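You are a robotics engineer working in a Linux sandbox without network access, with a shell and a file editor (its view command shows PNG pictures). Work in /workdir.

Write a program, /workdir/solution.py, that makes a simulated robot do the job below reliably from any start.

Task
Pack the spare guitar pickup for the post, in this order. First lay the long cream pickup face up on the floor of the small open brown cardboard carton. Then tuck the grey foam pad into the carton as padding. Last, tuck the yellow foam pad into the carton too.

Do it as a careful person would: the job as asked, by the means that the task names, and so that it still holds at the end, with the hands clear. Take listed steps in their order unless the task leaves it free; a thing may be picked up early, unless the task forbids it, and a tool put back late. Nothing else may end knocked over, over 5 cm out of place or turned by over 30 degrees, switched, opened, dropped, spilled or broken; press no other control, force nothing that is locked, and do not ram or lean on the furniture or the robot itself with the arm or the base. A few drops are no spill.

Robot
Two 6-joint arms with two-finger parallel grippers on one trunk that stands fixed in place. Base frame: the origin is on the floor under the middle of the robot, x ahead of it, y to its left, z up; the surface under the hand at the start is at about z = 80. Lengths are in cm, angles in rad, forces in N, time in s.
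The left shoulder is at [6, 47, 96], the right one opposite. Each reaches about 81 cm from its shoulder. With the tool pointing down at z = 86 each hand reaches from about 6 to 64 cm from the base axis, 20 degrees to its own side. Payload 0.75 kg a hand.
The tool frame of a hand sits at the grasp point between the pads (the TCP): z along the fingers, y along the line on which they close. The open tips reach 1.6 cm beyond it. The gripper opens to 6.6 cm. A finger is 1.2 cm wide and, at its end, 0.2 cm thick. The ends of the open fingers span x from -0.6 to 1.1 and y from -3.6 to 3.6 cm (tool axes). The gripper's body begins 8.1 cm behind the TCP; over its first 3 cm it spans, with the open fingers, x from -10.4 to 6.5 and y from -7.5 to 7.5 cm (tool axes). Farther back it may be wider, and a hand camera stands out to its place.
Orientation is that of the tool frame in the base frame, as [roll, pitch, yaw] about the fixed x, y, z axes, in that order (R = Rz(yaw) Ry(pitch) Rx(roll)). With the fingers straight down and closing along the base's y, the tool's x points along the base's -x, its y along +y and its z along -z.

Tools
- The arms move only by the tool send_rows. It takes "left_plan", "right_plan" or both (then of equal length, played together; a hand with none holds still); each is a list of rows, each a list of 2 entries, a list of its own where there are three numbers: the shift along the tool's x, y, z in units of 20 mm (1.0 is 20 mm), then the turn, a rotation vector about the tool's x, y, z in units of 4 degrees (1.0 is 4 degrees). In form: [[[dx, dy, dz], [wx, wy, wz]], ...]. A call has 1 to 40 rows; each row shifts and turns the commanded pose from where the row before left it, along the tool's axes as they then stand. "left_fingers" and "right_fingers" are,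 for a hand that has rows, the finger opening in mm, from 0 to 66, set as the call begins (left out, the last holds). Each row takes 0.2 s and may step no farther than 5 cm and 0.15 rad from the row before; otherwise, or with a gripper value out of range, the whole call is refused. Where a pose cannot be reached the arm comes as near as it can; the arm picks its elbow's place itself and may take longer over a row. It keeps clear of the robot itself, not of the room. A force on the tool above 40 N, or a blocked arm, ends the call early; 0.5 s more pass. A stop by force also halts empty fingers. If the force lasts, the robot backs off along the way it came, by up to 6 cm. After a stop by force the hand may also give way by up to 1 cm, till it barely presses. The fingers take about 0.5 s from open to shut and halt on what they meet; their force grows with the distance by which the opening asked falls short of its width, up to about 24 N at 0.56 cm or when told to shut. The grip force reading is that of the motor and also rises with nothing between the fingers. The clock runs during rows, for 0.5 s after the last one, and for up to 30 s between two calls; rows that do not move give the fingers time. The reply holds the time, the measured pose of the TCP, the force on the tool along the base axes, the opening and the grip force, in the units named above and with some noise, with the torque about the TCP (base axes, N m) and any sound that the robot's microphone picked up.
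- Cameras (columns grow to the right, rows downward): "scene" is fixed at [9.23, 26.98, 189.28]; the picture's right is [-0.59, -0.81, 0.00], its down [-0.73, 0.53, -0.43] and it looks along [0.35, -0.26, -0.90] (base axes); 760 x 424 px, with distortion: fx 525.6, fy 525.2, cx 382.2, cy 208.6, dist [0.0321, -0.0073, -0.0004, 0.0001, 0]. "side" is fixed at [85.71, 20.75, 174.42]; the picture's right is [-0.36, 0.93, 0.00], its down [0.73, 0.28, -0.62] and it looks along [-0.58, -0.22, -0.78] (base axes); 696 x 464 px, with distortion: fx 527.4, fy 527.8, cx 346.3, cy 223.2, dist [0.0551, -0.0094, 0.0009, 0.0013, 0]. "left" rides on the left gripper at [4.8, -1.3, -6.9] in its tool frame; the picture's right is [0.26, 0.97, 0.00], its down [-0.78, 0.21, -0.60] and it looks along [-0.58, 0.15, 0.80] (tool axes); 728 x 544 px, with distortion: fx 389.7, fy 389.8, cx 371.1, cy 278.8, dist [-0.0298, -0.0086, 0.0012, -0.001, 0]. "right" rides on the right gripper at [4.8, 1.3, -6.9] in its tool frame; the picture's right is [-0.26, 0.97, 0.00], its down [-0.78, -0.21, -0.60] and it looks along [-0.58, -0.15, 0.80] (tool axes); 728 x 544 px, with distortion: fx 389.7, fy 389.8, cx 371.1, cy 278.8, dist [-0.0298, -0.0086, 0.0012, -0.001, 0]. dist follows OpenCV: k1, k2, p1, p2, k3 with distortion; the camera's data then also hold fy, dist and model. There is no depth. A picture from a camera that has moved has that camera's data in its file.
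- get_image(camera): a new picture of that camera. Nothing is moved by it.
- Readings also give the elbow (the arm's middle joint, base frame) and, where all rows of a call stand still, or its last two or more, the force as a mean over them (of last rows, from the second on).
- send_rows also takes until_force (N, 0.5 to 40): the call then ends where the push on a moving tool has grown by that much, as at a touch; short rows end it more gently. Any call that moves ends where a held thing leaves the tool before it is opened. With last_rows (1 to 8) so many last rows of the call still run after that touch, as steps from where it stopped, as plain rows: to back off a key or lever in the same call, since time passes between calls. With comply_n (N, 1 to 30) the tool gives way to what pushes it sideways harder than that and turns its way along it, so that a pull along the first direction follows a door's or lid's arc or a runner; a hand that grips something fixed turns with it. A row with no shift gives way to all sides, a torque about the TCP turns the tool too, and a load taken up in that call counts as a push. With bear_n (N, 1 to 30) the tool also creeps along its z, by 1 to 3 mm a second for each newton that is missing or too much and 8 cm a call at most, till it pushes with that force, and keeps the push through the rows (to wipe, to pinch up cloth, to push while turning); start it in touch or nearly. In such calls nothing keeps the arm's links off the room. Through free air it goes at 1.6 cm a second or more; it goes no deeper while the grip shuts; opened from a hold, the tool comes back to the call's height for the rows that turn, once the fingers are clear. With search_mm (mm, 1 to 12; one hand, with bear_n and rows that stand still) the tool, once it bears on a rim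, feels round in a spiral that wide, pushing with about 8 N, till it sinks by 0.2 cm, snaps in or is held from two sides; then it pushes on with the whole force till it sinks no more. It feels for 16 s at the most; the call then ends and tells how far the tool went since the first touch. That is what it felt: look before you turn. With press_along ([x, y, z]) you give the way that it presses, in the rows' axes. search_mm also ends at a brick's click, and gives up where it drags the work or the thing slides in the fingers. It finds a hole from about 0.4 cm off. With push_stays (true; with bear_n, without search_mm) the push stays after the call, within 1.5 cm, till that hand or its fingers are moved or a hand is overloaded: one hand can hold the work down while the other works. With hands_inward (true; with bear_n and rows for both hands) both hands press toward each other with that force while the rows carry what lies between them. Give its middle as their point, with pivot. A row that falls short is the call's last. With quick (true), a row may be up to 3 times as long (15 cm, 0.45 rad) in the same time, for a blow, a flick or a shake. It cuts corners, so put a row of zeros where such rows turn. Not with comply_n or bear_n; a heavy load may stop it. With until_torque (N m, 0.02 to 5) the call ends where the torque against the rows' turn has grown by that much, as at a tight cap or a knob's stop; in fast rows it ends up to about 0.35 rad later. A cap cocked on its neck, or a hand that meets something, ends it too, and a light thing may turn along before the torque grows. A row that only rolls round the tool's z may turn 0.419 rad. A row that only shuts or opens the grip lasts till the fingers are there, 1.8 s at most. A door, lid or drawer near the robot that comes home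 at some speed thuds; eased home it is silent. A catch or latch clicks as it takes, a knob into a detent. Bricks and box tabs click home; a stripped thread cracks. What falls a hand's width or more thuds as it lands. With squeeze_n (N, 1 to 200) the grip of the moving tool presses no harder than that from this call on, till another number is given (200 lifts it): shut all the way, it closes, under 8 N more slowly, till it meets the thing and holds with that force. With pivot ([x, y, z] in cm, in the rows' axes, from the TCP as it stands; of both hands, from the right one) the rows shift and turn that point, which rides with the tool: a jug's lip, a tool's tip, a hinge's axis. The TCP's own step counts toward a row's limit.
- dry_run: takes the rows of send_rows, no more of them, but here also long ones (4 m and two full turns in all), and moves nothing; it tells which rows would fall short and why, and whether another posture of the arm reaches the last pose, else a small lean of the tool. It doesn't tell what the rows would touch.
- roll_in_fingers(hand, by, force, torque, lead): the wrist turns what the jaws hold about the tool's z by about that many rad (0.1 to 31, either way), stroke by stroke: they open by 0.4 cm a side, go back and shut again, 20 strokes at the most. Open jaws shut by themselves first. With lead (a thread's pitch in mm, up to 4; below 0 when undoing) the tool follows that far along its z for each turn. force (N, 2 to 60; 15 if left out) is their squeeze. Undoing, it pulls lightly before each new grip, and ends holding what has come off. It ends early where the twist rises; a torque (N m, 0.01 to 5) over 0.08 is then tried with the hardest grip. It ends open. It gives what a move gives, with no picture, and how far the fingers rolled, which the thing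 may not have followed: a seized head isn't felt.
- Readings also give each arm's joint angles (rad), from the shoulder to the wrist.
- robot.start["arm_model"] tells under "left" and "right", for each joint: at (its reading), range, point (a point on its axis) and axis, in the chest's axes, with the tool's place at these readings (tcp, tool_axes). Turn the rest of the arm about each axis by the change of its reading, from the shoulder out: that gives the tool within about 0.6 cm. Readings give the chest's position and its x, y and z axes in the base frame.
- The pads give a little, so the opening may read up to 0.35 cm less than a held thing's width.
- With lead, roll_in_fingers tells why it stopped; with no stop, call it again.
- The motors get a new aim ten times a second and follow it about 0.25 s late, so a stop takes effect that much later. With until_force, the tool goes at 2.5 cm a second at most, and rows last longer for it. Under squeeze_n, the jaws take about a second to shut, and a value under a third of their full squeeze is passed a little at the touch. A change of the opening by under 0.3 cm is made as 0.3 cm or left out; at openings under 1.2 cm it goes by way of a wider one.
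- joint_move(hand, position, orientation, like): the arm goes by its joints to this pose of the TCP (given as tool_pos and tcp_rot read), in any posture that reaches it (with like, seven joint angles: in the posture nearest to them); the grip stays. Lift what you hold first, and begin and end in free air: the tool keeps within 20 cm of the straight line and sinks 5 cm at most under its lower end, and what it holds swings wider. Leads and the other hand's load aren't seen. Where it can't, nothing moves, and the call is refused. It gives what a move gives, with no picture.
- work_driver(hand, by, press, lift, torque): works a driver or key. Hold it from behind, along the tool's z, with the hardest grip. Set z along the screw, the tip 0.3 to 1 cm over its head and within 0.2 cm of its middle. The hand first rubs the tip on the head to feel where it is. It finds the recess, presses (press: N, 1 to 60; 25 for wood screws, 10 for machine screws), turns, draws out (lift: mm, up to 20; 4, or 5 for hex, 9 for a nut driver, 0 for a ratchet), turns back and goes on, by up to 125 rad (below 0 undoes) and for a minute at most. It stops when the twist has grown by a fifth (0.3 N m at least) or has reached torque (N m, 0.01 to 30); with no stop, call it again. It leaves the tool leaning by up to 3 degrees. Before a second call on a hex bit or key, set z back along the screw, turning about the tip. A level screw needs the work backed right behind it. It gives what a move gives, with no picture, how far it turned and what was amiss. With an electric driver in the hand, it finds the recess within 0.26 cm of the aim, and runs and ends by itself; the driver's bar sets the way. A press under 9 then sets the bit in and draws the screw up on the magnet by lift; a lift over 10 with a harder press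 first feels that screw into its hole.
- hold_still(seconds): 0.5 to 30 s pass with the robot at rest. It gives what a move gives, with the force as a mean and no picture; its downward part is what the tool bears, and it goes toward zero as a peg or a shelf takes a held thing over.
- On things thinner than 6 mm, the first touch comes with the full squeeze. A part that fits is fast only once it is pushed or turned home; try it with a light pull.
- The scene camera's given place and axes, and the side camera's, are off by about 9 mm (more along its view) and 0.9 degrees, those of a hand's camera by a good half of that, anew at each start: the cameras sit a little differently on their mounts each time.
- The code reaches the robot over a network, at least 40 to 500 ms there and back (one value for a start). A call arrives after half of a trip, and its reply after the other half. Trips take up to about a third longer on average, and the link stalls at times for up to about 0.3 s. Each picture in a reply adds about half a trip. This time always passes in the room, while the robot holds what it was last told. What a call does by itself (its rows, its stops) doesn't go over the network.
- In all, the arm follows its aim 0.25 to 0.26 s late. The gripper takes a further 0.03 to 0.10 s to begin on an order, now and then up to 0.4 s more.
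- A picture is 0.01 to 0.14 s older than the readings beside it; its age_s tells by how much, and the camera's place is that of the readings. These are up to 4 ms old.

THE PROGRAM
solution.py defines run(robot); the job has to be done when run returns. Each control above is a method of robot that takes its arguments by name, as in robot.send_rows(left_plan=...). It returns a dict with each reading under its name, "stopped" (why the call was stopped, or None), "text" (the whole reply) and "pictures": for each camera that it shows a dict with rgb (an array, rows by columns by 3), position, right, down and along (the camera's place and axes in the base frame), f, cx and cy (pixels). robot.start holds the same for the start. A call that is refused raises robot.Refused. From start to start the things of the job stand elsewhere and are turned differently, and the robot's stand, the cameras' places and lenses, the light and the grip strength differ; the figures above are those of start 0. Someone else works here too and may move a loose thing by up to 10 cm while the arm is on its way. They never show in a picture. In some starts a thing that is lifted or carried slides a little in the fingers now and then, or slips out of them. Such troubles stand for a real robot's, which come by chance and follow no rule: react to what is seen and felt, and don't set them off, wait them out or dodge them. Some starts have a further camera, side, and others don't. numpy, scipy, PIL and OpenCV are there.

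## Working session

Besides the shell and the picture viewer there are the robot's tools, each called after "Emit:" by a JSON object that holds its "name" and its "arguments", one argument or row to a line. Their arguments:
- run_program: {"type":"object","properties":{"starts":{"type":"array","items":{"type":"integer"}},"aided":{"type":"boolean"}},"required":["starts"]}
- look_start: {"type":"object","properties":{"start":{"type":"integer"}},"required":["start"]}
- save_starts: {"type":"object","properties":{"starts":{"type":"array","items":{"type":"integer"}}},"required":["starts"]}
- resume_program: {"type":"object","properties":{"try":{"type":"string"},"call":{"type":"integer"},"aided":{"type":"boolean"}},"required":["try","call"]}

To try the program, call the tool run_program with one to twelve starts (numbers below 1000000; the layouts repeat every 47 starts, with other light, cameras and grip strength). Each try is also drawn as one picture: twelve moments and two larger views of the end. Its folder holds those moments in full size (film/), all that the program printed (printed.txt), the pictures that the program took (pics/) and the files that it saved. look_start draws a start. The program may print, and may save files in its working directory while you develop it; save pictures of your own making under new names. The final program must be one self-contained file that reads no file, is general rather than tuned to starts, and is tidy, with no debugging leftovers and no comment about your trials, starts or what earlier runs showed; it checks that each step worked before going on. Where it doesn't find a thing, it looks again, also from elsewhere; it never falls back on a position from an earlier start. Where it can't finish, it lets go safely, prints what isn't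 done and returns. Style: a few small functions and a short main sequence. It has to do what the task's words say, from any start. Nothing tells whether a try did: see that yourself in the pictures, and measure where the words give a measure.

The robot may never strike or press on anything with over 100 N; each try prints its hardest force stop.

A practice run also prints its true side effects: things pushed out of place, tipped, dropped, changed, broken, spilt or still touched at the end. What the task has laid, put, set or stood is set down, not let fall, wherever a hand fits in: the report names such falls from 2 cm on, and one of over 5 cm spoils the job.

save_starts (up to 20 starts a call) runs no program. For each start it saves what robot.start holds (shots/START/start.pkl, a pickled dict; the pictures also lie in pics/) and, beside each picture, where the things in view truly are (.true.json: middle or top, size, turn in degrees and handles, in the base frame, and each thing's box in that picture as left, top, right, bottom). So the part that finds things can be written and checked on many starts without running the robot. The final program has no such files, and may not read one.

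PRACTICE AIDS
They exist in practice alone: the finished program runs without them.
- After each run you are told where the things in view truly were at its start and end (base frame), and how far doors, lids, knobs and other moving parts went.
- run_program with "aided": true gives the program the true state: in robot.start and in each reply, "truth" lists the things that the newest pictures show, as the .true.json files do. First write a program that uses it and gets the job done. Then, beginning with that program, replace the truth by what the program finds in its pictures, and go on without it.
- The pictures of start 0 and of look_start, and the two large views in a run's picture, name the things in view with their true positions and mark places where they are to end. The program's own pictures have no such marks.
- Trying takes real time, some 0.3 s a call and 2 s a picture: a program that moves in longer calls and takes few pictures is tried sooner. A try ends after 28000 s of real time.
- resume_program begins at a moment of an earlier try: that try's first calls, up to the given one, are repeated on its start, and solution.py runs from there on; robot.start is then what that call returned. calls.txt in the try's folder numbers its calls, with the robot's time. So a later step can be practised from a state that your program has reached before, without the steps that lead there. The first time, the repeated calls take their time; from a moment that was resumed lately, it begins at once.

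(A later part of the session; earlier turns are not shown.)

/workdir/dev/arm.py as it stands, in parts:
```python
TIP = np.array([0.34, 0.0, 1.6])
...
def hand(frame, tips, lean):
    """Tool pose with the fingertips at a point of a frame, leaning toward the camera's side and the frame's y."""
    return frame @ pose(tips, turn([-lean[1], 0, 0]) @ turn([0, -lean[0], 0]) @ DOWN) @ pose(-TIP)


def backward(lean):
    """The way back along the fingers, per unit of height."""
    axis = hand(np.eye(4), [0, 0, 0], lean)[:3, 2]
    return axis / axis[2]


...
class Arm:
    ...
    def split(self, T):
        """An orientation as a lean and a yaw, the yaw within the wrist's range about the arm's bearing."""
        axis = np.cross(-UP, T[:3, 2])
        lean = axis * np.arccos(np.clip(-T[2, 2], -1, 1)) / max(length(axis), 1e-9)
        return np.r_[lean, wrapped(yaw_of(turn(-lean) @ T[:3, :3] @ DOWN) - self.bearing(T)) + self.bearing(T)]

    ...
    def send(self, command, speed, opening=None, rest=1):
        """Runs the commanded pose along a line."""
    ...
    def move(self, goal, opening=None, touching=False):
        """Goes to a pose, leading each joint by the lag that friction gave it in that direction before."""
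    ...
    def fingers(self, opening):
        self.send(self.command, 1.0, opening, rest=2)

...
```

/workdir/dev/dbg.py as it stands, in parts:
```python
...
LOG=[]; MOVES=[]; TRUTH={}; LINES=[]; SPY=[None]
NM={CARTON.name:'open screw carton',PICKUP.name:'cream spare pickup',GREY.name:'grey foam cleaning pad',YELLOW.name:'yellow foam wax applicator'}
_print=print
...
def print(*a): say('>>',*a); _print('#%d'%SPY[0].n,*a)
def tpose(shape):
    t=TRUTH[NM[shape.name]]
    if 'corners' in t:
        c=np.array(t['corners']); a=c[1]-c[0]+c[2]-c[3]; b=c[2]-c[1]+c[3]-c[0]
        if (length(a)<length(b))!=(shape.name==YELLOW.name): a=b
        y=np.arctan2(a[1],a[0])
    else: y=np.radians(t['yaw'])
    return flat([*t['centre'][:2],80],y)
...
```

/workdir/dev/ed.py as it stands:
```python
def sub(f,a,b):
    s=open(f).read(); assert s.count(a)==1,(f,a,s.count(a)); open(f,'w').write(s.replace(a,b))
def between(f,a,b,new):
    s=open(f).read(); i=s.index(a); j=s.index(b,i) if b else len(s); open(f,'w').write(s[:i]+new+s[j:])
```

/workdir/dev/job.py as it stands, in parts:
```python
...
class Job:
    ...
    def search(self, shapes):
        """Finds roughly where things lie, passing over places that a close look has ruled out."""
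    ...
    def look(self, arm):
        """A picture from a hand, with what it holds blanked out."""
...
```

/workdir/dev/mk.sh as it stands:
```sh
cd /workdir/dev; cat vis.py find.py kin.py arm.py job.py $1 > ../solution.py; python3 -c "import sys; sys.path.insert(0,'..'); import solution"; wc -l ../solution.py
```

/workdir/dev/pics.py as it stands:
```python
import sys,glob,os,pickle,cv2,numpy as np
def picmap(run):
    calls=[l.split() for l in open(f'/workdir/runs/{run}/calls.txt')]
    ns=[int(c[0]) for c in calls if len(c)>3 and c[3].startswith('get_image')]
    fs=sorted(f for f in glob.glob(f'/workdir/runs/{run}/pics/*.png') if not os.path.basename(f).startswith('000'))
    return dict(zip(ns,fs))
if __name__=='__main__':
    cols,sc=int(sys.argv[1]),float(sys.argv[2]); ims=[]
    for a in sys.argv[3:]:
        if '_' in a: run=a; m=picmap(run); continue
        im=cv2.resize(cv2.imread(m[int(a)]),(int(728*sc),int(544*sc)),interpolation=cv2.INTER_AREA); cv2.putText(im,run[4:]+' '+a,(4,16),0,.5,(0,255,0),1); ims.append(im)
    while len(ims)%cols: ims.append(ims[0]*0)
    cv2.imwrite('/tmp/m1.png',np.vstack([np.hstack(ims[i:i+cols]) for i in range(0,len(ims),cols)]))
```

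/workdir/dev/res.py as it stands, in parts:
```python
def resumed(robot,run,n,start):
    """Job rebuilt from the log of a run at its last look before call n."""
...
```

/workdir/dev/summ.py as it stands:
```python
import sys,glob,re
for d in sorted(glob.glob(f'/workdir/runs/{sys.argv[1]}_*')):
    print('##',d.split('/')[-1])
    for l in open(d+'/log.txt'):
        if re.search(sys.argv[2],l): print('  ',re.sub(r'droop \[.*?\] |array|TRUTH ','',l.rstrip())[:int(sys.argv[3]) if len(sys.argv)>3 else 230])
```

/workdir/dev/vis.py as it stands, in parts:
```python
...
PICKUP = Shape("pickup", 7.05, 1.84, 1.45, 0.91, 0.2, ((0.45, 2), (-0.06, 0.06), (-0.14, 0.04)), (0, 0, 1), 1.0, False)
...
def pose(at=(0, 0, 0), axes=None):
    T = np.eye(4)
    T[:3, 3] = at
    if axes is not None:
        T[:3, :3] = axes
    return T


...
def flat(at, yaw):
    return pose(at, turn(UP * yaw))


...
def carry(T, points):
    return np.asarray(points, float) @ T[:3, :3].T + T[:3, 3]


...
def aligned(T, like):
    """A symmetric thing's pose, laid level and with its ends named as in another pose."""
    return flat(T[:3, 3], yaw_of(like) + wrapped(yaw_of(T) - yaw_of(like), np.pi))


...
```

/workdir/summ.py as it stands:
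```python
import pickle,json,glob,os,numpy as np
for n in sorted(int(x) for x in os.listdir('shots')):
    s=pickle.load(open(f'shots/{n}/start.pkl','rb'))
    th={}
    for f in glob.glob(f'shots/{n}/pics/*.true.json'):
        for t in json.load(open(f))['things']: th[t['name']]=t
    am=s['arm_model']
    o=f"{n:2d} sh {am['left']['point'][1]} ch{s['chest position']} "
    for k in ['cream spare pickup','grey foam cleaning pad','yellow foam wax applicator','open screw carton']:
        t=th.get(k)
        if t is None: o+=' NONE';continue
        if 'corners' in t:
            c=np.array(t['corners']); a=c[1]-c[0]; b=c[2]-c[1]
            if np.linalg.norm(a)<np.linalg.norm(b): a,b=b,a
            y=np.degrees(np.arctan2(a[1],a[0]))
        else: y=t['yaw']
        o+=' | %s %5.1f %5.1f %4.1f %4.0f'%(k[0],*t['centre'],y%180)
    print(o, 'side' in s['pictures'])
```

Emit:
{"name": "run_program", "arguments": {
  "starts": [16,4,6,1,3,5],
  "aided": true
}}

```text
start 16: the program ran to its end; ended at 181 s after 139 calls; force stops 0; side effects: none; picture: runs/011_start16/film.png
truly, at the start (base frame, cm): cream spare pickup middle [40.3, -18.1, 80.7], turned -14.0 degrees; screw box top [54.8, -1.7, 80.4], turned 103.0 degrees; grey foam cleaning pad middle [43.8, -10.0, 81.4]; open screw carton middle [54.8, -1.7, 81.8], turned 103.0 degrees; yellow foam wax applicator middle [34.4, -26.5, 81.4]; nine volt battery middle [36.5, -4.3, 80.8], turned -90.0 degrees; third tuning peg middle [64.8, 26.7, 83.3], turned to 0.0 degrees (shut 0.0, open 360.0); red test probe middle [69.5, 5.0, 80.6], turned -90.0 degrees; third string post middle [67.9, 26.7, 85.7], turned to 0.0 degrees (shut 0.0, open 360.0); black test probe middle [69.5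, 13.0, 80.6], turned -90.0 degrees; second tuning peg middle [64.8, 30.1, 83.3], turned to 0.0 degrees (shut 0.0, open 360.0); second string post middle [67.9, 30.1, 85.7], turned to 0.0 degrees (shut 0.0, open 360.0); first tuning peg middle [64.8, 33.5, 83.3], turned to 0.0 degrees (shut 0.0, open 360.0)
truly, at the end (base frame, cm): cream spare pickup middle [52.5, -4.8, 81.1], turned 112.0 degrees; screw box top [54.2, -3.0, 80.4], turned 111.0 degrees; grey foam cleaning pad middle [55.8, -4.5, 81.8]; open screw carton middle [54.2, -3.0, 81.8], turned 111.0 degrees; yellow foam wax applicator middle [53.8, 0.4, 82.3]; rubber stamp middle [60.0, -51.0, 83.9], turned -90.0 degrees; ink pad lid middle [58.5, -61.5, 81.4], turned to -0.0 degrees (shut 0.0, open 115.0); black ink pad middle [58.7, -61.5, 80.6], turned -90.0 degrees
truly, parts that move: third tuning peg turns from 0 (shut) to 360 (open) degrees: 0 at the start, 0 to 0 on the way, 0 at the end; third string post turns from 0 (shut) to 360 (open) degrees: 0 at the start, 0 to 0 on the way, 0 at the end; second tuning peg turns from 0 (shut) to 360 (open) degrees: 0 at the start, 0 to 0 on the way, 0 at the end; second string post turns from 0 (shut) to 360 (open) degrees: 0 at the start, 0 to 0 on the way, 0 at the end; first tuning peg turns from 0 (shut) to 360 (open) degrees: 0 at the start, 0 to 0 on the way, 0 at the end; ink pad lid turns from 0 (shut) to 115 (open) degrees: -0 at the start, -0 to -0 on the way, -0 at the end; control plate tone knob turns from 0 (shut) to 300 (open) degrees: 0 at the start, 0 to 0 on the way, 0 at the end; control plate volume knob turns from 0 (shut) to 300 (open) degrees: 0 at the start, 0 to 0 on the way, 0 at the end
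end t181 right TRUTH carton [54.2 -3. ] 111 z81.8 | pick [-1.07  2.23] z81.1 yaw1 top81.9 0 | grey [-1.97 -0.96] z81.8 yaw-1 top83.2  | yell [ 3.32 -0.85] z82.3 yaw-0 top84.3

start 4: the program ran to its end; ended at 169 s after 131 calls; force stops 0; side effects: none; picture: runs/011_start4/film.png
truly, at the start (base frame, cm): cream spare pickup middle [30.5, -1.5, 80.7], turned -141.0 degrees; screw box top [47.9, 15.5, 80.4], turned -65.0 degrees; grey foam cleaning pad middle [30.4, 26.8, 81.4]; open screw carton middle [47.9, 15.5, 81.8], turned -65.0 degrees; yellow foam wax applicator middle [46.7, -13.9, 81.4]; nine volt battery middle [31.5, 15.9, 80.8], turned -90.0 degrees; white index card middle [58.0, -14.0, 80.0], turned -90.0 degrees; maple finish sample middle [62.0, -28.0, 80.6], turned -86.0 degrees; red test probe middle [64.5, 10.0, 80.6], turned -90.0 degrees; third tuning peg middle [59.8, 31.7, 83.3], turned to 0.0 degrees (shut 0.0, open 360.0); third string post middle [62.9, 31.7, 85.7], turned to 0.0 degrees (shut 0.0, open 360.0)
truly, at the end (base frame, cm): cream spare pickup middle [44.8, 15.2, 81.1], turned -65.0 degrees; screw box top [47.3, 15.2, 80.4], turned -64.0 degrees; grey foam cleaning pad middle [47.1, 17.5, 81.8]; open screw carton middle [47.3, 15.2, 81.8], turned -64.0 degrees; yellow foam wax applicator middle [49.5, 12.6, 81.8]; ink pad lid middle [53.5, -56.5, 81.4], turned to -0.0 degrees (shut 0.0, open 115.0); rubber stamp middle [55.0, -46.0, 83.9], turned -90.0 degrees; black ink pad middle [53.7, -56.5, 80.6], turned -90.0 degrees; nine volt battery middle [31.5, 15.9, 80.8], turned -90.0 degrees; first tuning peg middle [59.8, 38.5, 83.3], turned to 0.0 degrees (shut 0.0, open 360.0); second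 tuning peg middle [59.8, 35.1, 83.3], turned to 0.0 degrees (shut 0.0, open 360.0); third tuning peg middle [59.8, 31.7, 83.3], turned to 0.0 degrees (shut 0.0, open 360.0); second string post middle [62.9, 35.1, 85.7], turned to 0.0 degrees (shut 0.0, open 360.0)
truly, parts that move: third tuning peg turns from 0 (shut) to 360 (open) degrees: 0 at the start, 0 to 0 on the way, 0 at the end; third string post turns from 0 (shut) to 360 (open) degrees: 0 at the start, 0 to 0 on the way, 0 at the end; first tuning peg turns from 0 (shut) to 360 (open) degrees: 0 at the start, 0 to 0 on the way, 0 at the end; second tuning peg turns from 0 (shut) to 360 (open) degrees: 0 at the start, 0 to 0 on the way, 0 at the end; first string post turns from 0 (shut) to 360 (open) degrees: 0 at the start, 0 to 0 on the way, 0 at the end; second string post turns from 0 (shut) to 360 (open) degrees: 0 at the start, 0 to 0 on the way, 0 at the end; ink pad lid turns from 0 (shut) to 115 (open) degrees: -0 at the start, -0 to -0 on the way, -0 at the end; sixth string post turns from 0 (shut) to 360 (open) degrees: -0 at the start, -0 to -0 on the way, -0 at the end
end t169 left TRUTH carton [47.3 15.2] -64 z81.8 | pick [-1.1   2.25] z81.1 yaw-1 top81.9 0 | grey [-2.15 -0.83] z81.8 yaw1 top83.2  | yell [ 3.3  -0.84] z81.8 yaw-1 top83.2

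start 6: the program ran to its end; ended at 401 s after 188 calls; force stops 0; side effects: spare pickup tipped; picture: runs/011_start6/film.png
truly, at the start (base frame, cm): cream spare pickup middle [40.4, -10.0, 80.7], turned -86.0 degrees; screw box top [51.1, 13.2, 80.4], turned 44.0 degrees; grey foam cleaning pad middle [47.9, 29.7, 81.4]; open screw carton middle [51.1, 13.2, 81.8], turned 44.0 degrees; yellow foam wax applicator middle [48.0, -11.6, 81.4]; nine volt battery middle [36.5, 18.9, 80.8], turned -90.0 degrees; third tuning peg middle [64.8, 26.7, 83.3], turned to 0.0 degrees (shut 0.0, open 360.0); second tuning peg middle [64.8, 30.1, 83.3], turned to 0.0 degrees (shut 0.0, open 360.0); third string post middle [67.9, 26.7, 85.7], turned to 0.0 degrees (shut 0.0, open 360.0); first tuning peg middle [64.8, 33.5, 83.3], turned to 0.0 degrees (shut 0.0, open 360.0); second string post middle [67.9, 30.1, 85.7], turned to 0.0 degrees (shut 0.0, open 360.0); first string post middle [67.9, 33.5, 85.7], turned to 0.0 degrees (shut 0.0, open 360.0); sixth string post middle [72.1, 26.7, 85.7], turned to -0.0 degrees (shut 0.0, open 360.0); black test probe middle [69.5, 13.0, 80.6], turned -90.0 degrees; fifth string post middle [72.1, 30.1, 85.7], turned to -0.0 degrees (shut 0.0, open 360.0); fourth string post middle [72.1, 33.5, 85.7], turned to -0.0 degrees (shut 0.0, open 360.0)
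truly, at the end (base frame, cm): cream spare pickup middle [34.9, -10.2, 80.7], turned -91.0 degrees; screw box top [51.1, 13.2, 80.4], turned 44.0 degrees; grey foam cleaning pad middle [47.9, 29.7, 81.4]; open screw carton middle [51.1, 13.2, 81.8], turned 44.0 degrees; yellow foam wax applicator middle [48.0, -11.6, 81.4]; nine volt battery middle [36.5, 18.9, 80.8], turned -90.0 degrees; rubber stamp middle [60.0, -51.0, 83.9], turned -90.0 degrees; ink pad lid middle [58.5, -61.5, 81.4], turned to -0.0 degrees (shut 0.0, open 115.0); black ink pad middle [58.7, -61.5, 80.6], turned -90.0 degrees
truly, parts that move: third tuning peg turns from 0 (shut) to 360 (open) degrees: 0 at the start, 0 to 0 on the way, 0 at the end; second tuning peg turns from 0 (shut) to 360 (open) degrees: 0 at the start, 0 to 0 on the way, 0 at the end; third string post turns from 0 (shut) to 360 (open) degrees: 0 at the start, 0 to 0 on the way, 0 at the end; first tuning peg turns from 0 (shut) to 360 (open) degrees: 0 at the start, 0 to 0 on the way, 0 at the end; second string post turns from 0 (shut) to 360 (open) degrees: 0 at the start, 0 to 0 on the way, 0 at the end; first string post turns from 0 (shut) to 360 (open) degrees: 0 at the start, 0 to 0 on the way, 0 at the end; sixth string post turns from 0 (shut) to 360 (open) degrees: -0 at the start, -0 to -0 on the way, -0 at the end; fifth string post turns from 0 (shut) to 360 (open) degrees: -0 at the start, -0 to -0 on the way, -0 at the end
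#20 Trying again: the right arm stopped: stopped in row 8 (right hand): the held thing left the tool; the commanded pose is now the measured one
#28 Trying again: the pickup is not where it was
#38 Trying again: the pickup is not where it was
#66 Trying again: the pickup is not where it was
#92 Trying again: the pickup is nowhere to be seen
#116 Trying again: the pickup is nowhere to be seen
#140 Trying again: the pickup is nowhere to be seen
#164 Trying again: the pickup is nowhere to be seen
#188 Trying again: the pickup is nowhere to be seen
#188 Not done: the pickup is not in the carton
end t401 left TRUTH carton [51.1 13.2] 44 z81.8

start 1: the program ran to its end; ended at 246 s after 147 calls; force stops 0; side effects: none; picture: runs/011_start1/film.png
truly, at the start (base frame, cm): cream spare pickup middle [31.8, -19.6, 80.7], turned 88.0 degrees; screw box top [42.9, -12.7, 80.4], turned 105.0 degrees; grey foam cleaning pad middle [32.3, 23.3, 81.4]; open screw carton middle [42.9, -12.7, 81.8], turned 105.0 degrees; yellow foam wax applicator middle [34.9, -29.6, 81.4]; nine volt battery middle [31.5, 5.9, 80.8], turned -90.0 degrees; white index card middle [58.0, -14.0, 80.0], turned -90.0 degrees; red test probe middle [64.5, 10.0, 80.6], turned -90.0 degrees; black test probe middle [64.5, 18.0, 80.6], turned -90.0 degrees; rubber stamp middle [55.0, -46.0, 83.9], turned -90.0 degrees; third tuning peg middle [59.8, 31.7, 83.3], turned to 0.0 degrees (shut 0.0, open 360.0); maple finish sample middle [62.0, -28.0, 80.6], turned -86.0 degrees; second tuning peg middle [59.9, 35.1, 83.3], turned to 0.0 degrees (shut 0.0, open 360.0)
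truly, at the end (base frame, cm): cream spare pickup middle [40.8, -14.8, 81.1], turned 108.0 degrees; screw box top [42.6, -13.0, 80.4], turned 108.0 degrees; grey foam cleaning pad middle [44.3, -14.8, 81.8]; open screw carton middle [42.6, -13.0, 81.8], turned 108.0 degrees; yellow foam wax applicator middle [42.4, -9.8, 81.8]; ink pad lid middle [53.5, -56.5, 81.4], turned to -0.0 degrees (shut 0.0, open 115.0); rubber stamp middle [55.0, -46.0, 83.9], turned -90.0 degrees; black ink pad middle [53.7, -56.5, 80.6], turned -90.0 degrees; first tuning peg middle [59.9, 38.5, 83.3], turned to 0.0 degrees (shut 0.0, open 360.0); second tuning peg middle [59.9, 35.1, 83.3], turned to 0.0 degrees (shut 0.0, open 360.0); third tuning peg middle [59.8, 31.7, 83.3], turned to 0.0 degrees (shut 0.0, open 360.0)
truly, parts that move: third tuning peg turns from 0 (shut) to 360 (open) degrees: 0 at the start, 0 to 0 on the way, 0 at the end; second tuning peg turns from 0 (shut) to 360 (open) degrees: 0 at the start, 0 to 0 on the way, 0 at the end; first tuning peg turns from 0 (shut) to 360 (open) degrees: 0 at the start, 0 to 0 on the way, 0 at the end; first string post turns from 0 (shut) to 360 (open) degrees: 0 at the start, 0 to 0 on the way, 0 at the end; ink pad lid turns from 0 (shut) to 115 (open) degrees: -0 at the start, -0 to -0 on the way, -0 at the end; second string post turns from 0 (shut) to 360 (open) degrees: 0 at the start, 0 to 0 on the way, 0 at the end; control plate tone knob turns from 0 (shut) to 300 (open) degrees: 0 at the start, 0 to 0 on the way, 0 at the end; control plate volume knob turns from 0 (shut) to 300 (open) degrees: 0 at the start, 0 to 0 on the way, 0 at the end
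#103 Trying again: the right arm stopped: stopped in row 2 (right hand): the held thing left the tool; the commanded pose is now the measured one
end t245 right TRUTH carton [ 42.6 -13. ] 108 z81.8 | pick [-1.16  2.27] z81.1 yaw0 top81.9 0 | grey [-2.24 -1.06] z81.8 yaw-1 top83.2  | yell [ 3.11 -0.8 ] z81.8 yaw1 top83.3

start 3: the program ran to its end; ended at 203 s after 148 calls; force stops 0; side effects: none; picture: runs/011_start3/film.png
truly, at the start (base frame, cm): cream spare pickup middle [33.4, -20.1, 80.7], turned -93.0 degrees; screw box top [42.7, -5.7, 80.4], turned -33.0 degrees; grey foam cleaning pad middle [48.8, 20.8, 81.4]; open screw carton middle [42.7, -5.7, 81.8], turned -33.0 degrees; yellow foam wax applicator middle [44.4, -19.2, 81.4]; nine volt battery middle [29.6, 6.8, 80.8], turned -90.0 degrees; white index card middle [63.0, -19.0, 80.0], turned -90.0 degrees; third tuning peg middle [64.8, 26.7, 83.3], turned to 0.0 degrees (shut 0.0, open 360.0); maple finish sample middle [67.0, -33.0, 80.6], turned -86.0 degrees; third string post middle [67.9, 26.7, 85.7], turned to 0.0 degrees (shut 0.0, open 360.0); second tuning peg middle [64.8, 30.1, 83.3], turned to 0.0 degrees (shut 0.0, open 360.0); black test probe middle [69.5, 13.0, 80.6], turned -90.0 degrees; red test probe middle [69.5, 5.0, 80.6], turned -90.0 degrees; second string post middle [67.9, 30.1, 85.7], turned to 0.0 degrees (shut 0.0, open 360.0); first tuning peg middle [64.8, 33.5, 83.3], turned to 0.0 degrees (shut 0.0, open 360.0); rubber stamp middle [60.0, -51.0, 83.9], turned -90.0 degrees
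truly, at the end (base frame, cm): cream spare pickup middle [39.1, -7.5, 81.1], turned 141.0 degrees; screw box top [41.3, -6.3, 80.4], turned -39.0 degrees; grey foam cleaning pad middle [40.2, -4.3, 81.8]; open screw carton middle [41.3, -6.3, 81.8], turned -39.0 degrees; yellow foam wax applicator middle [44.4, -7.7, 81.9]; rubber stamp middle [60.0, -51.0, 83.9], turned -90.0 degrees; ink pad lid middle [58.5, -61.5, 81.4], turned to -0.0 degrees (shut 0.0, open 115.0); black ink pad middle [58.7, -61.5, 80.6], turned -90.0 degrees
truly, parts that move: third tuning peg turns from 0 (shut) to 360 (open) degrees: 0 at the start, 0 to 0 on the way, 0 at the end; third string post turns from 0 (shut) to 360 (open) degrees: 0 at the start, 0 to 0 on the way, 0 at the end; second tuning peg turns from 0 (shut) to 360 (open) degrees: 0 at the start, 0 to 0 on the way, 0 at the end; second string post turns from 0 (shut) to 360 (open) degrees: 0 at the start, 0 to 0 on the way, 0 at the end; first tuning peg turns from 0 (shut) to 360 (open) degrees: 0 at the start, 0 to 0 on the way, 0 at the end; ink pad lid turns from 0 (shut) to 115 (open) degrees: -0 at the start, -0 to -0 on the way, -0 at the end; sixth string post turns from 0 (shut) to 360 (open) degrees: -0 at the start, -0 to -0 on the way, -0 at the end; first string post turns from 0 (shut) to 360 (open) degrees: 0 at the start, 0 to 0 on the way, 0 at the end
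end t203 right TRUTH carton [41.3 -6.3] -39 z81.8 | pick [-0.95  2.32] z81.1 yaw-0 top81.9 0 | grey [-2.11 -0.86] z81.8 yaw-1 top83.2  | yell [ 3.29 -0.86] z81.9 yaw0 top83.4

start 5: the program ran to its end; ended at 195 s after 159 calls; force stops 0; side effects: none; picture: runs/011_start5/film.png
truly, at the start (base frame, cm): cream spare pickup middle [25.7, -11.5, 80.7], turned -61.0 degrees; screw box top [41.5, -1.7, 80.4], turned 62.0 degrees; grey foam cleaning pad middle [39.0, 11.0, 81.4]; open screw carton middle [41.5, -1.7, 81.8], turned 62.0 degrees; yellow foam wax applicator middle [35.9, -15.5, 81.4]; nine volt battery middle [31.5, 9.2, 80.8], turned -90.0 degrees; white index card middle [58.0, 1.0, 80.0], turned -90.0 degrees; red test probe middle [64.5, 25.0, 80.6], turned -90.0 degrees; rubber stamp middle [55.0, -31.0, 83.9], turned -90.0 degrees; black test probe middle [64.5, 33.0, 80.6], turned -90.0 degrees; maple finish sample middle [62.0, -13.0, 80.6], turned -86.0 degrees
truly, at the end (base frame, cm): cream spare pickup middle [38.1, -1.6, 81.1], turned -113.0 degrees; screw box top [40.5, -1.6, 80.4], turned 67.0 degrees; grey foam cleaning pad middle [40.8, -4.1, 81.8]; open screw carton middle [40.5, -1.6, 81.8], turned 67.0 degrees; yellow foam wax applicator middle [42.6, 0.8, 82.0]; ink pad lid middle [53.5, -41.5, 81.4], turned to -0.0 degrees (shut 0.0, open 115.0); black ink pad middle [53.7, -41.5, 80.6], turned -90.0 degrees; third tuning peg middle [59.9, 46.7, 83.3], turned to 0.0 degrees (shut 0.0, open 360.0); rubber stamp middle [55.0, -31.0, 83.9], turned -90.0 degrees; mahogany offcut middle [63.0, -54.0, 82.2], turned -90.0 degrees
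truly, parts that move: third tuning peg turns from 0 (shut) to 360 (open) degrees: 0 at the start, 0 to 0 on the way, 0 at the end; first tuning peg turns from 0 (shut) to 360 (open) degrees: 0 at the start, 0 to 0 on the way, 0 at the end; ink pad lid turns from 0 (shut) to 115 (open) degrees: -0 at the start, -0 to -0 on the way, -0 at the end; second tuning peg turns from 0 (shut) to 360 (open) degrees: 0 at the start, 0 to 0 on the way, 0 at the end; second string post turns from 0 (shut) to 360 (open) degrees: 0 at the start, 0 to 0 on the way, 0 at the end; third string post turns from 0 (shut) to 360 (open) degrees: 0 at the start, 0 to 0 on the way, 0 at the end; first string post turns from 0 (shut) to 360 (open) degrees: 0 at the start, 0 to 0 on the way, 0 at the end; control plate tone knob turns from 0 (shut) to 300 (open) degrees: 0 at the start, 0 to 0 on the way, 0 at the end
end t195 right TRUTH carton [40.5 -1.6] 67 z81.8 | pick [-0.94  2.21] z81.1 yaw0 top81.9 0 | grey [-2.18 -1.25] z81.8 yaw3 top83.2  | yell [ 3.03 -1.  ] z82.0 yaw4 top83.6
```

```bash
cd /workdir/dev; python3 summ.py 011 "lying yellow" 300 | sed 's/carton \[.*| yell/| yell/'; sed -n '/^#1[4-9] /,/^#30/p' ../runs/011_start6/log.txt | grep -v "^[a-z]" | cut -c1-200;  sed -n '/^#9[6-9] /,/^#112/p' ../runs/011_start1/log.txt | grep -v "^[a-z]" | cut -c1-200; python3 pics.py 3 0.62 011_start6 19 28 38 011_start16 $(grep "lying yellow" ../runs/011_start16/log.txt | tail -1 | cut -d' ' -f1 | tr -d '#') 011_start1 102 011_start5 $(grep "lying yellow" ../runs/011_start5/log.txt | tail -1 | cut -d' ' -f1 | tr -d '#')
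```

```text
## 011_start1
   #139 t228    lying yellow pad (([ 3.18, -0.99,  1.86]), ([-12., -11.,  -4.])) | yell [ 3.23 -0.73] z83.0 yaw-2 top84.8
   #146 t241    lying yellow pad (([ 3.31, -0.76,  0.33]), ([ 2., -4.,  1.])) | yell [ 3.11 -0.8 ] z81.8 yaw1 top83.3
## 011_start16
   #110 t132    lying yellow pad (([-3.4 ,  0.6 ,  1.65]), ([ 10.,   2., -85.])) | yell [ 3.12 -0.5 ] z83.6 yaw-15 top86.4
   #117 t142    lying yellow pad (([-2.65, -0.09,  1.13]), ([ -1., -10.,  93.])) | yell [ 3.24 -0.75] z82.8 yaw-8 top85.4
   #124 t154    lying yellow pad (([-2.62, -0.4 ,  0.73]), ([  8.,   2., -88.])) | yell [ 3.22 -0.81] z82.5 yaw-1 top84.8
   #131 t165    lying yellow pad (([ 2.87, -1.07,  1.41]), ([-20.,  -1.,   0.])) | yell [ 3.19 -0.9 ] z82.4 yaw0 top84.5
   #138 t176    lying yellow pad (([ 2.97, -1.1 ,  1.21]), ([-20.,  -4.,  -1.])) | yell [ 3.32 -0.85] z82.3 yaw-0 top84.3
## 011_start3
   #119 t158    lying yellow pad (([ 2.98, -1.01,  1.32]), ([ 9.,  6., -3.])) | yell [ 3.23 -0.8 ] z82.6 yaw0 top84.4
   #126 t168    lying yellow pad (([ 2.87, -0.94,  1.22]), ([-2., -5., -1.])) | yell [ 3.24 -0.88] z81.9 yaw0 top83.3
   #133 t178    lying yellow pad (([ 2.62, -0.92,  1.32]), ([-1.,  1., -1.])) | yell [ 3.24 -0.88] z81.9 yaw-0 top83.5
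   #140 t188    lying yellow pad (([ 2.62, -0.92,  1.43]), ([-2., -2., -1.])) | yell [ 3.21 -0.8 ] z82.0 yaw-0 top83.5
   #147 t198    lying yellow pad (([ 2.56, -0.94,  1.4 ]), ([-0.,  3., -1.])) | yell [ 3.29 -0.86] z81.9 yaw0 top83.4
## 011_start4
   #123 t154    lying yellow pad (([ 3.12, -0.31,  1.55]), ([ -4., -14.,  -0.])) | yell [ 3.17 -0.79] z83.0 yaw2 top85.0
   #130 t165    lying yellow pad (([ 3.35, -0.71,  0.26]), ([-3., -1., -0.])) | yell [ 3.3  -0.84] z81.8 yaw-1 top83.2
## 011_start5
   #130 t151    lying yellow pad (([ 2.68, -1.25,  2.12]), ([-23.,  11.,   6.])) | yell [ 3.2  -0.71] z83.2 yaw-1 top85.5
   #137 t161    lying yellow pad (([ 2.9 , -0.7 ,  0.88]), ([ 2., -5.,  4.])) | yell [ 3.08 -0.86] z81.9 yaw3 top83.5
   #144 t171    lying yellow pad (([ 2.25, -0.6 ,  1.44]), ([ 3., -1.,  6.])) | yell [ 3.08 -0.86] z81.9 yaw4 top83.6
   #151 t181    lying yellow pad (([ 2.25, -0.67,  1.43]), ([ 2., -1.,  5.])) | yell [ 2.99 -0.9 ] z82.0 yaw5 top83.7
   #158 t191    lying yellow pad (([ 2.33, -0.66,  1.35]), ([ 3., -2.,  5.])) | yell [ 3.03 -1.  ] z82.0 yaw4 top83.6
## 011_start6
#14 t31    r to [40.43 -9.94 84.45] err [0.04 0.09 0.15] rot 0.5 tilt 0 F [3. 4. 6.] o 3.4 0.1
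#15 t31    fit rec pickup [40.41 -9.93 80.14] yaw 94 tilt 0.5 e1.00 s1.00 seen1.00 col0.78
#16 t33    r to [40.41 -9.93 80.64] err [ 0.05 -0.07 -0.05] rot 0.3 tilt 0 F [3. 3. 6.] o 3.4 0.1
#17 t33    fit rec pickup [40.41 -9.98 80.12] yaw 94 tilt 0.8 e1.00 s1.00 seen1.00 col0.98
#19 t35    hold pickup [ 0.02 -0.    0.04] [ 0. -1. -0.] e1.00 s1.00 col0.89 in_hand [0.31 0.   2.07] true [ 0.34 -0.02  1.33] 0
#20 t39 TEXT clock: 38.7
#20 t39    r to [ 40.38 -10.    86.  ] err [-0.09 -0.1  -0.58] rot 1.0 tilt 0 F [3. 4. 2.] o 0.0 25.5
#20 t39 >> Trying again: the right arm stopped: stopped in row 8 (right hand): the held thing left the tool; the commanded pose is now the measured one
#20 t39 == recover
#21 t40    r to [ 40.29 -10.1   88.  ] err [-0.15 -0.16 -0.46] rot 0.8 tilt 1 F [-0.  0. -8.] o 0.0 25.7
#21 t40 == survey pickup
#22 t44    r to [ 24. -50. 100.] err [ 0.22 -0.11  0.49] rot 2.3 tilt 0 F [10.  0.  1.] o 6.59 0.2
#23 t49    l to [49.4  11.64 90.98] err [0.09 0.05 0.33] rot 0.7 tilt 0 F [-22.  18.  -6.] o 6.59 0.1
#24 t49    fit rec carton [51.35 13.2  79.96] yaw 40 tilt 1.1 e1.00 s1.00 seen1.00 col0.95
#24 t49 == fetch pickup
#25 t54    l to [ 24.02  50.   100.  ] err [0.16 0.16 0.29] rot 1.1 tilt 0 F [ 9. -0.  2.] o 6.59 0.2
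#27 t58    r to [ 40.45 -12.23  91.  ] err [0.09 0.07 0.19] rot 0.6 tilt 0 F [-14. -14.  -4.] o 6.59 0.0
#28 t58    fit rec pickup None
#28 t58 >> Trying again: the pickup is not where it was
#28 t58 == recover
#29 t60    r to [ 40.55 -12.16  91.19] err [0.02 0.05 0.03] rot 0.0 tilt 1 F [-12. -14.  -2.] o 6.59 0.0
#29 t60 == survey pickup
#30 t64    r to [ 24. -50. 100.] err [-0.27  0.03  0.05] rot 1.8 tilt 0 F [10.  0.  3.] o 6.59 0.2
#96 t162    fit rec yellow pad [ 34.75 -29.72  79.95] yaw 109 tilt 2.0 e1.00 s1.00 seen1.00 col1.00
#96 t162 == pick_up right yellow pad 
#97 t165    r to [ 34.75 -29.72  86.95] err [0.01 0.03 0.11] rot 0.2 tilt 0 F [2. 0. 6.] o 6.6 0.0
#98 t165    fit rec yellow pad [ 34.96 -29.6   79.91] yaw 109 tilt 0.4 e1.00 s1.00 seen1.00 col1.00
#99 t167    r to [ 34.96 -29.6   84.21] err [-0.01 -0.05  0.04] rot 0.2 tilt 0 F [2. 2. 6.] o 6.6 0.0
#100 t167    fit rec yellow pad [ 34.94 -29.58  79.91] yaw 109 tilt 0.3 e1.00 s1.00 seen1.00 col0.99
#101 t170    r to [ 34.94 -29.58  81.71] err [-0.01  0.02 -0.13] rot 0.2 tilt 0 F [3. 0. 7.] o 6.6 0.1
#102 t170    fit rec yellow pad [ 34.95 -29.57  79.93] yaw 109 tilt 0.2 e1.00 s1.00 seen0.95 col0.84
#103 t172 TEXT clock: 172.3
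#103 t172 >> Trying again: the right arm stopped: stopped in row 2 (right hand): the held thing left the tool; the commanded pose is now the measured one
#103 t172 == recover
#104 t175    r to [ 34.88 -29.5   88.  ] err [-0.06  0.18  0.32] rot 0.6 tilt 0 F [  1.  -1. -10.] o 3.46 2.4
#104 t175 == set_down right  
#105 t177    r to [ 34.94 -29.57  87.06] err [0.01 0.02 0.01] rot 0.5 tilt 0 F [1. 2. 7.] o 3.46 1.9
#106 t179    r to [ 34.94 -29.57  82.36] err [ 0.04 -0.06  0.05] rot 0.7 tilt 0 F [1. 1. 7.] o 3.46 2.8
#107 t180    r to [ 34.94 -29.57  81.46] err [ 0.06 -0.12  0.  ] rot 0.4 tilt 0 F [4. 1. 7.] o 3.49 2.4
#109 t184    r to [ 34.92 -29.73  88.  ] err [-0.01  0.17 -0.  ] rot 0.6 tilt 0 F [-1. -1. -8.] o 6.58 0.0
#110 t186    r to [ 34.9  -29.56  88.  ] err [0.04 0.02 0.05] rot 0.1 tilt 1 F [-2.  0. -8.] o 6.58 0.0
#110 t186 == survey yellow pad
#111 t188    r to [ 43.99 -15.21  91.01] err [-0.17 -0.11  0.07] rot 0.5 tilt 0 F [-15. -13.  -4.] o 6.58 0.1
#112 t188    fit rec carton [ 43.14 -12.88  80.  ] yaw 109 tilt 0.1 e1.00 s1.00 seen1.00 col0.89
```

View /tmp/m1.png

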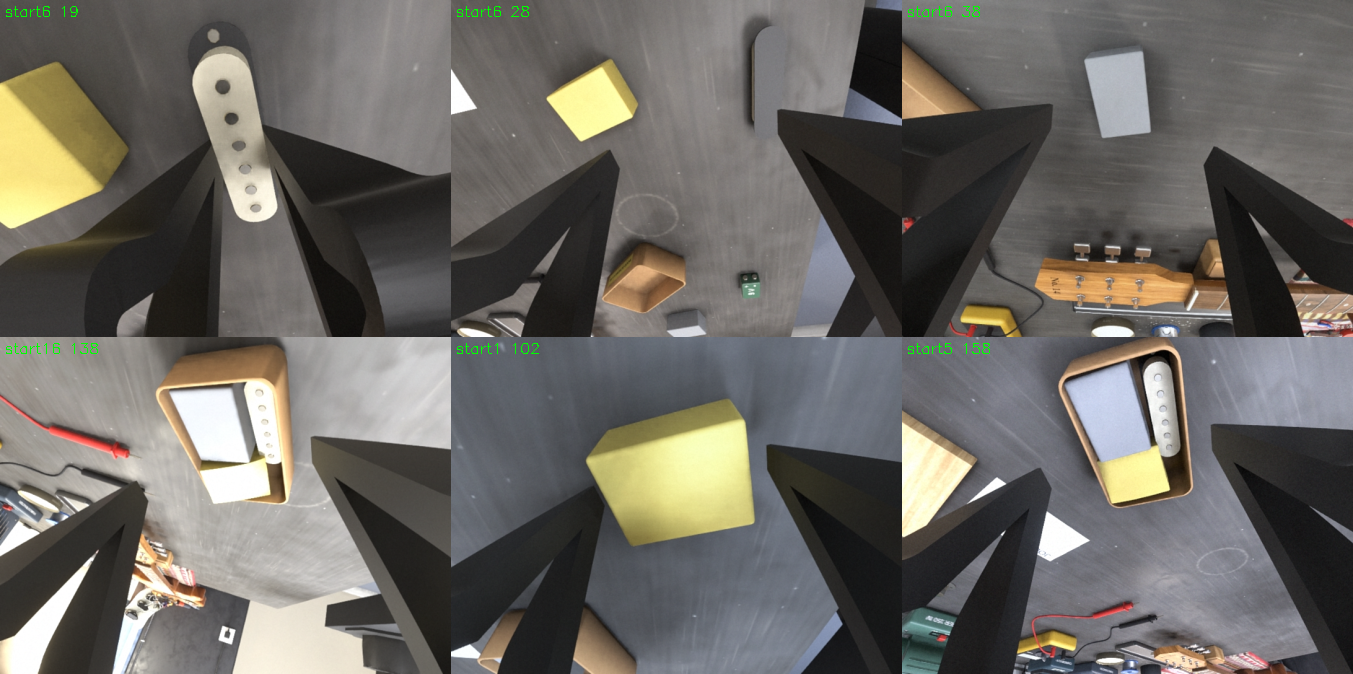

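```bash
cd /workdir/dev; python3 - <<'E'
from ed import *
sub('res.py','''    d=[re.search(r'droop \\[(.*?)\\]',l).group(1) for l in open(f'/workdir/runs/{run}/log.txt') if 'droop' in l and int(l.split()[0][1:])<=n][-1]
    arm.droop=np.radians([float(x) for x in d.split()])
''','''    d=['0 0 0']+[re.search(r'droop \\[(.*?)\\]',l).group(1) for l in open(f'/workdir/runs/{run}/log.txt') if 'droop' in l and int(l.split()[0][1:])<=n]
    arm.droop=np.radians([float(x) for x in d[-1].split()])
''')
E
cat > x2.py <<'E'
def st(tag,arm,cam=None):
    arm.look()
    if cam: arm.robot.get_image(camera=cam)
    t=TRUTH[NM['pickup']]; _print(SPY[0].n,tag,'tip',carry(arm.at,TIP),'o',arm.opening,'F',arm.robot.last[arm.side+'_ft_force'],t['centre'],t['yaw'],'tilt',t['tilt'],t['foot_top_z'])
def run(robot):
    job,arm=resumed(robot,'011_start6',29,6); _print(list(robot.start['pictures']))
    def frame(): return aligned(tpose(PICKUP),flat([0,0,0],1.5))@pose([0,0,.1])
    def H(f,tips,roll,**k): arm.move(hand(f,tips,(0,np.radians(roll))),**k)
    st('start',arm,'scene')
    for r0,r1 in ((20,-42),(20,-42),(0,-50)):
        f=frame(); s=np.sin(np.radians(r0)); 
        H(f,[0,0,7],0,opening=3.2); st('above',arm); H(f,[0,0,4],r0); H(f,[0,0,.1+1.5*s],r0); st('down',arm)
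        arm.send(arm.command,1,None,0) if 0 else None
        H(f,[0,0,.15+1.05*s],r0,opening=1.6,touching=True); arm.fingers(1.3); st('grip',arm)
        H(f,[0,0,3],r0); st('lift',arm); H(f,[0,0,3],r1); st('rolled',arm,'scene')
        H(f,[0,0,1.5],r1); st('low',arm); H(f,[0,0,1.8],r1,opening=3.2,touching=True); st('open',arm)
        H(f,np.array([0,0,1.8])+2.5*backward((0,np.radians(r1))),r1); st('back',arm); H(f,[0,-2,8],0); H(f,[-2.5,0,11],0,opening=6.6); st('end',arm,'scene')
    open('log.txt','w').write('\n'.join(LINES)); _pk.dump(LOG,open('log.pkl','wb'))
E
sh mk.sh "dbg.py res.py x2.py"
```

```text
987 ../solution.py
```

Emit:
{"name": "resume_program", "arguments": {
  "try": "011_start6",
  "call": 29,
  "aided": true
}}

```text
start 6: the program ran to its end; ended at 148 s after 71 calls; force stops 0; side effects: spare pickup tipped; picture: runs/012_start6/film.png
truly, at the start (base frame, cm): cream spare pickup middle [40.4, -10.0, 80.7], turned -86.0 degrees; screw box top [51.1, 13.2, 80.4], turned 44.0 degrees; grey foam cleaning pad middle [47.9, 29.7, 81.4]; open screw carton middle [51.1, 13.2, 81.8], turned 44.0 degrees; yellow foam wax applicator middle [48.0, -11.6, 81.4]; nine volt battery middle [36.5, 18.9, 80.8], turned -90.0 degrees; third tuning peg middle [64.8, 26.7, 83.3], turned to 0.0 degrees (shut 0.0, open 360.0); second tuning peg middle [64.8, 30.1, 83.3], turned to 0.0 degrees (shut 0.0, open 360.0); third string post middle [67.9, 26.7, 85.7], turned to 0.0 degrees (shut 0.0, open 360.0); first tuning peg middle [64.8, 33.5, 83.3], turned to 0.0 degrees (shut 0.0, open 360.0); second string post middle [67.9, 30.1, 85.7], turned to 0.0 degrees (shut 0.0, open 360.0); first string post middle [67.9, 33.5, 85.7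], turned to 0.0 degrees (shut 0.0, open 360.0); sixth string post middle [72.1, 26.7, 85.7], turned to -0.0 degrees (shut 0.0, open 360.0); black test probe middle [69.5, 13.0, 80.6], turned -90.0 degrees; fifth string post middle [72.1, 30.1, 85.7], turned to -0.0 degrees (shut 0.0, open 360.0); fourth string post middle [72.1, 33.5, 85.7], turned to -0.0 degrees (shut 0.0, open 360.0)
truly, at the end (base frame, cm): cream spare pickup middle [35.4, -10.2, 81.0], turned -88.0 degrees; screw box top [51.1, 13.2, 80.4], turned 44.0 degrees; grey foam cleaning pad middle [47.9, 29.7, 81.4]; open screw carton middle [51.1, 13.2, 81.8], turned 44.0 degrees; yellow foam wax applicator middle [48.3, -11.6, 81.4]; white index card middle [63.0, -19.0, 80.0], turned -90.0 degrees; nine volt battery middle [36.5, 18.9, 80.8], turned -90.0 degrees; maple finish sample middle [67.0, -33.0, 80.6], turned -86.0 degrees; red test probe middle [69.5, 5.0, 80.6], turned -90.0 degrees
truly, parts that move: third tuning peg turns from 0 (shut) to 360 (open) degrees: 0 at the start, 0 to 0 on the way, 0 at the end; second tuning peg turns from 0 (shut) to 360 (open) degrees: 0 at the start, 0 to 0 on the way, 0 at the end; third string post turns from 0 (shut) to 360 (open) degrees: 0 at the start, 0 to 0 on the way, 0 at the end; first tuning peg turns from 0 (shut) to 360 (open) degrees: 0 at the start, 0 to 0 on the way, 0 at the end; second string post turns from 0 (shut) to 360 (open) degrees: 0 at the start, 0 to 0 on the way, 0 at the end; first string post turns from 0 (shut) to 360 (open) degrees: 0 at the start, 0 to 0 on the way, 0 at the end; sixth string post turns from 0 (shut) to 360 (open) degrees: -0 at the start, -0 to -0 on the way, -0 at the end; fifth string post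 turns from 0 (shut) to 360 (open) degrees: -0 at the start, -0 to -0 on the way, -0 at the end
1.32 F [-16.5, -13.0, 1.8] [35.3, -10.5, 80.7] -91.0 tilt 180 [80.0, 81.5]
46 low tip [ 35.02 -10.08  82.05] o 1.22 F [11.2, 9.0, 11.2] [35.3, -10.5, 80.7] -91.0 tilt 180 [80.0, 81.5]
48 open tip [34.81 -9.82 82.68] o 3.11 F [12.2, 12.2, 4.5] [35.8, -10.3, 80.7] -91.0 tilt 180 [80.0, 81.5]
50 back tip [ 37.17 -10.42  84.03] o 3.21 F [-25.3, -19.1, 1.0] [36.0, -10.3, 80.7] -91.0 tilt 180 [80.0, 81.5]
54 end tip [ 34.63 -12.93  90.97] o 6.59 F [12.4, 13.4, -0.5] [36.0, -10.3, 80.7] -91.0 tilt 180 [80.0, 81.5]
56 above tip [ 36.03 -10.33  87.09] o 3.19 F [-10.4, -12.9, -0.6] [36.0, -10.3, 80.7] -91.0 tilt 180 [80.0, 81.5]
59 down tip [ 35.95 -10.44  80.66] o 3.19 F [2.3, 1.6, 8.2] [36.0, -10.3, 80.7] -91.0 tilt 180 [80.0, 81.5]
62 grip tip [ 36.21 -10.09  80.84] o 1.99 F [-7.1, -10.0, 5.3] [36.2, -10.0, 80.8] -91.0 tilt 173 [80.0, 81.7]
64 lift tip [ 36.2 -10.1  83.3] o 1.99 F [-1.7, -2.3, -8.8] [36.2, -10.0, 83.3] -91.0 tilt 173 [82.4, 84.2]
67 rolled tip [ 35.88 -10.34  82.59] o 1.99 F [-22.1, -18.8, 0.6] [35.8, -10.3, 82.7] -90.0 tilt 124 [81.4, 84.0]
69 low tip [ 35.87 -10.34  81.26] o 1.99 F [-20.8, -17.2, 3.5] [35.8, -10.3, 81.4] -91.0 tilt 124 [80.1, 82.7]
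71 open tip [ 36.02 -10.23  81.86] o 3.19 F [9.4, 8.8, -6.2] [36.0, -10.3, 81.0] -91.0 tilt 97 [79.8, 82.1]
73 back tip [ 38.29 -10.34  84.33] o 3.19 F [-25.5, -19.0, 1.5] [36.0, -10.3, 81.0] -91.0 tilt 97 [79.8, 82.1]
77 end tip [ 36.03 -12.64  91.37] o 6.59 F [12.1, 14.9, -2.1] [36.0, -10.3, 81.0] -91.0 tilt 97 [79.8, 82.1]
79 above tip [ 36.07 -10.32  87.21] o 3.19 F [-8.8, -13.2, 1.4] [36.0, -10.3, 81.0] -91.0 tilt 97 [79.8, 82.1]
82 down tip [ 36.01 -10.25  80.06] o 3.19 F [0.2, 1.1, 5.1] [36.0, -10.3, 81.0] -91.0 tilt 97 [79.8, 82.1]
85 grip tip [ 35.88 -10.62  80.09] o 1.47 F [10.1, 13.5, -0.6] [35.9, -10.6, 81.1] -91.0 tilt 89 [80.0, 82.2]
87 lift tip [ 36.12 -10.25  83.01] o 1.47 F [-1.2, -2.0, -10.1] [36.2, -10.3, 84.0] -91.0 tilt 89 [82.9, 85.1]
90 rolled tip [ 36.   -10.25  83.02] o 1.47 F [-25.6, -19.6, 2.8] [36.8, -10.3, 83.7] -91.0 tilt 39 [82.4, 84.9]
92 low tip [ 36.09 -10.19  81.8 ] o 1.47 F [-23.0, -17.9, 7.0] [36.8, -10.3, 82.4] -91.0 tilt 39 [81.1, 83.7]
94 open tip [ 36.12 -10.15  81.93] o 3.15 F [-3.5, -1.4, -4.2] [35.4, -10.2, 81.0] -88.0 tilt 97 [79.8, 82.1]
96 back tip [ 37.94 -11.5   84.07] o 3.15 F [-22.5, -15.4, 2.1] [35.4, -10.2, 81.0] -88.0 tilt 97 [79.8, 82.1]
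100 end tip [ 34.31 -12.95  91.55] o 6.55 F [10.3, 14.1, -0.7] [35.4, -10.2, 81.0] -88.0 tilt 97 [79.8, 82.1]
```

```bash
cd /workdir/dev; head -12 ../runs/012_start6/printed.txt | cut -c1-200; ls ../runs/012_start6/pics | grep -v json | tr '\n' ' '; grep -c . ../runs/012_start6/calls.txt; sed -n 28,33p ../runs/012_start6/calls.txt; python3 - <<'E'
import cv2,glob,numpy as np
fs=sorted(glob.glob('/workdir/runs/012_start6/pics/*.png')); sc=[f for f in fs if 'scene' in f]; print(sc)
E
```

```text
[]
31 start tip [ 40.57 -12.11  91.22] o 6.59 F [-12.6, -13.0, -2.5] [34.9, -10.2, 80.7] -91.0 tilt 180 [80.0, 81.5]
33 above tip [ 34.84 -10.23  87.01] o 3.19 F [12.8, 14.1, -2.5] [34.9, -10.2, 80.7] -91.0 tilt 180 [80.0, 81.5]
36 down tip [35.08 -9.93 81.44] o 3.19 F [1.0, 4.3, 6.2] [34.9, -10.2, 80.7] -91.0 tilt 180 [80.0, 81.5]
39 grip tip [ 35.2  -10.04  81.23] o 1.43 F [-3.6, -3.8, 10.0] [35.5, -10.2, 80.7] -91.0 tilt 180 [80.0, 81.5]
41 lift tip [ 34.94 -10.31  82.93] o 1.32 F [-0.5, -1.8, -9.5] [35.3, -10.5, 80.7] -91.0 tilt 180 [80.0, 81.5]
44 rolled tip [ 34.89 -10.17  82.95] o 1.32 F [-16.5, -13.0, 1.8] [35.3, -10.5, 80.7] -91.0 tilt 180 [80.0, 81.5]
46 low tip [ 35.02 -10.08  82.05] o 1.22 F [11.2, 9.0, 11.2] [35.3, -10.5, 80.7] -91.0 tilt 180 [80.0, 81.5]
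48 open tip [34.81 -9.82 82.68] o 3.11 F [12.2, 12.2, 4.5] [35.8, -10.3, 80.7] -91.0 tilt 180 [80.0, 81.5]
50 back tip [ 37.17 -10.42  84.03] o 3.21 F [-25.3, -19.1, 1.0] [36.0, -10.3, 80.7] -91.0 tilt 180 [80.0, 81.5]
54 end tip [ 34.63 -12.93  90.97] o 6.59 F [12.4, 13.4, -0.5] [36.0, -10.3, 80.7] -91.0 tilt 180 [80.0, 81.5]
56 above tip [ 36.03 -10.33  87.09] o 3.19 F [-10.4, -12.9, -0.6] [36.0, -10.3, 80.7] -91.0 tilt 180 [80.0, 81.5]
040_right.png 041_scene.png 043_right.png 047_right.png 050_right.png 053_right.png 055_right.png 056_scene.png 058_right.png 060_right.png 063_right.png 066_right.png 068_scene.png 070_right.png 074_right.png 077_right.png 080_right.png 082_right.png 083_scene.png 085_right.png 087_right.png 090_right.png 093_right.png 094_scene.png 096_right.png 100_right.png 103_right.png 105_right.png 108_right.png 109_scene.png 111_right.png 113_right.png 115_right.png 119_right.png 120_scene.png 100
28 58.6 s get_image
29 60.3 s send_rows
30 60.6 s get_image
31 61.1 s get_image
32 63.5 s send_rows
33 63.9 s get_image
['/workdir/runs/012_start6/pics/041_scene.png', '/workdir/runs/012_start6/pics/056_scene.png', '/workdir/runs/012_start6/pics/068_scene.png', '/workdir/runs/012_start6/pics/083_scene.png', '/workdir/runs/012_start6/pics/094_scene.png', '/workdir/runs/012_start6/pics/109_scene.png', '/workdir/runs/012_start6/pics/120_scene.png']
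```

```bash
cd /workdir/runs/012_start6/pics; python3 - <<'E'
import cv2,numpy as np
r=lambda f:cv2.imread(f)
top=[cv2.resize(r(f+'_scene.png')[130:380,330:680],(437,312),interpolation=cv2.INTER_CUBIC) for f in ('041','109','094')]
mid=[cv2.resize(r(f+'_right.png'),(437,326),interpolation=cv2.INTER_AREA) for f in ('040','066','070','093','096','119')]
cv2.imwrite('/tmp/m1.png',np.vstack([np.hstack(top),np.hstack(mid[:3]),np.hstack(mid[3:])]))
E
```

```text
(no output)
```

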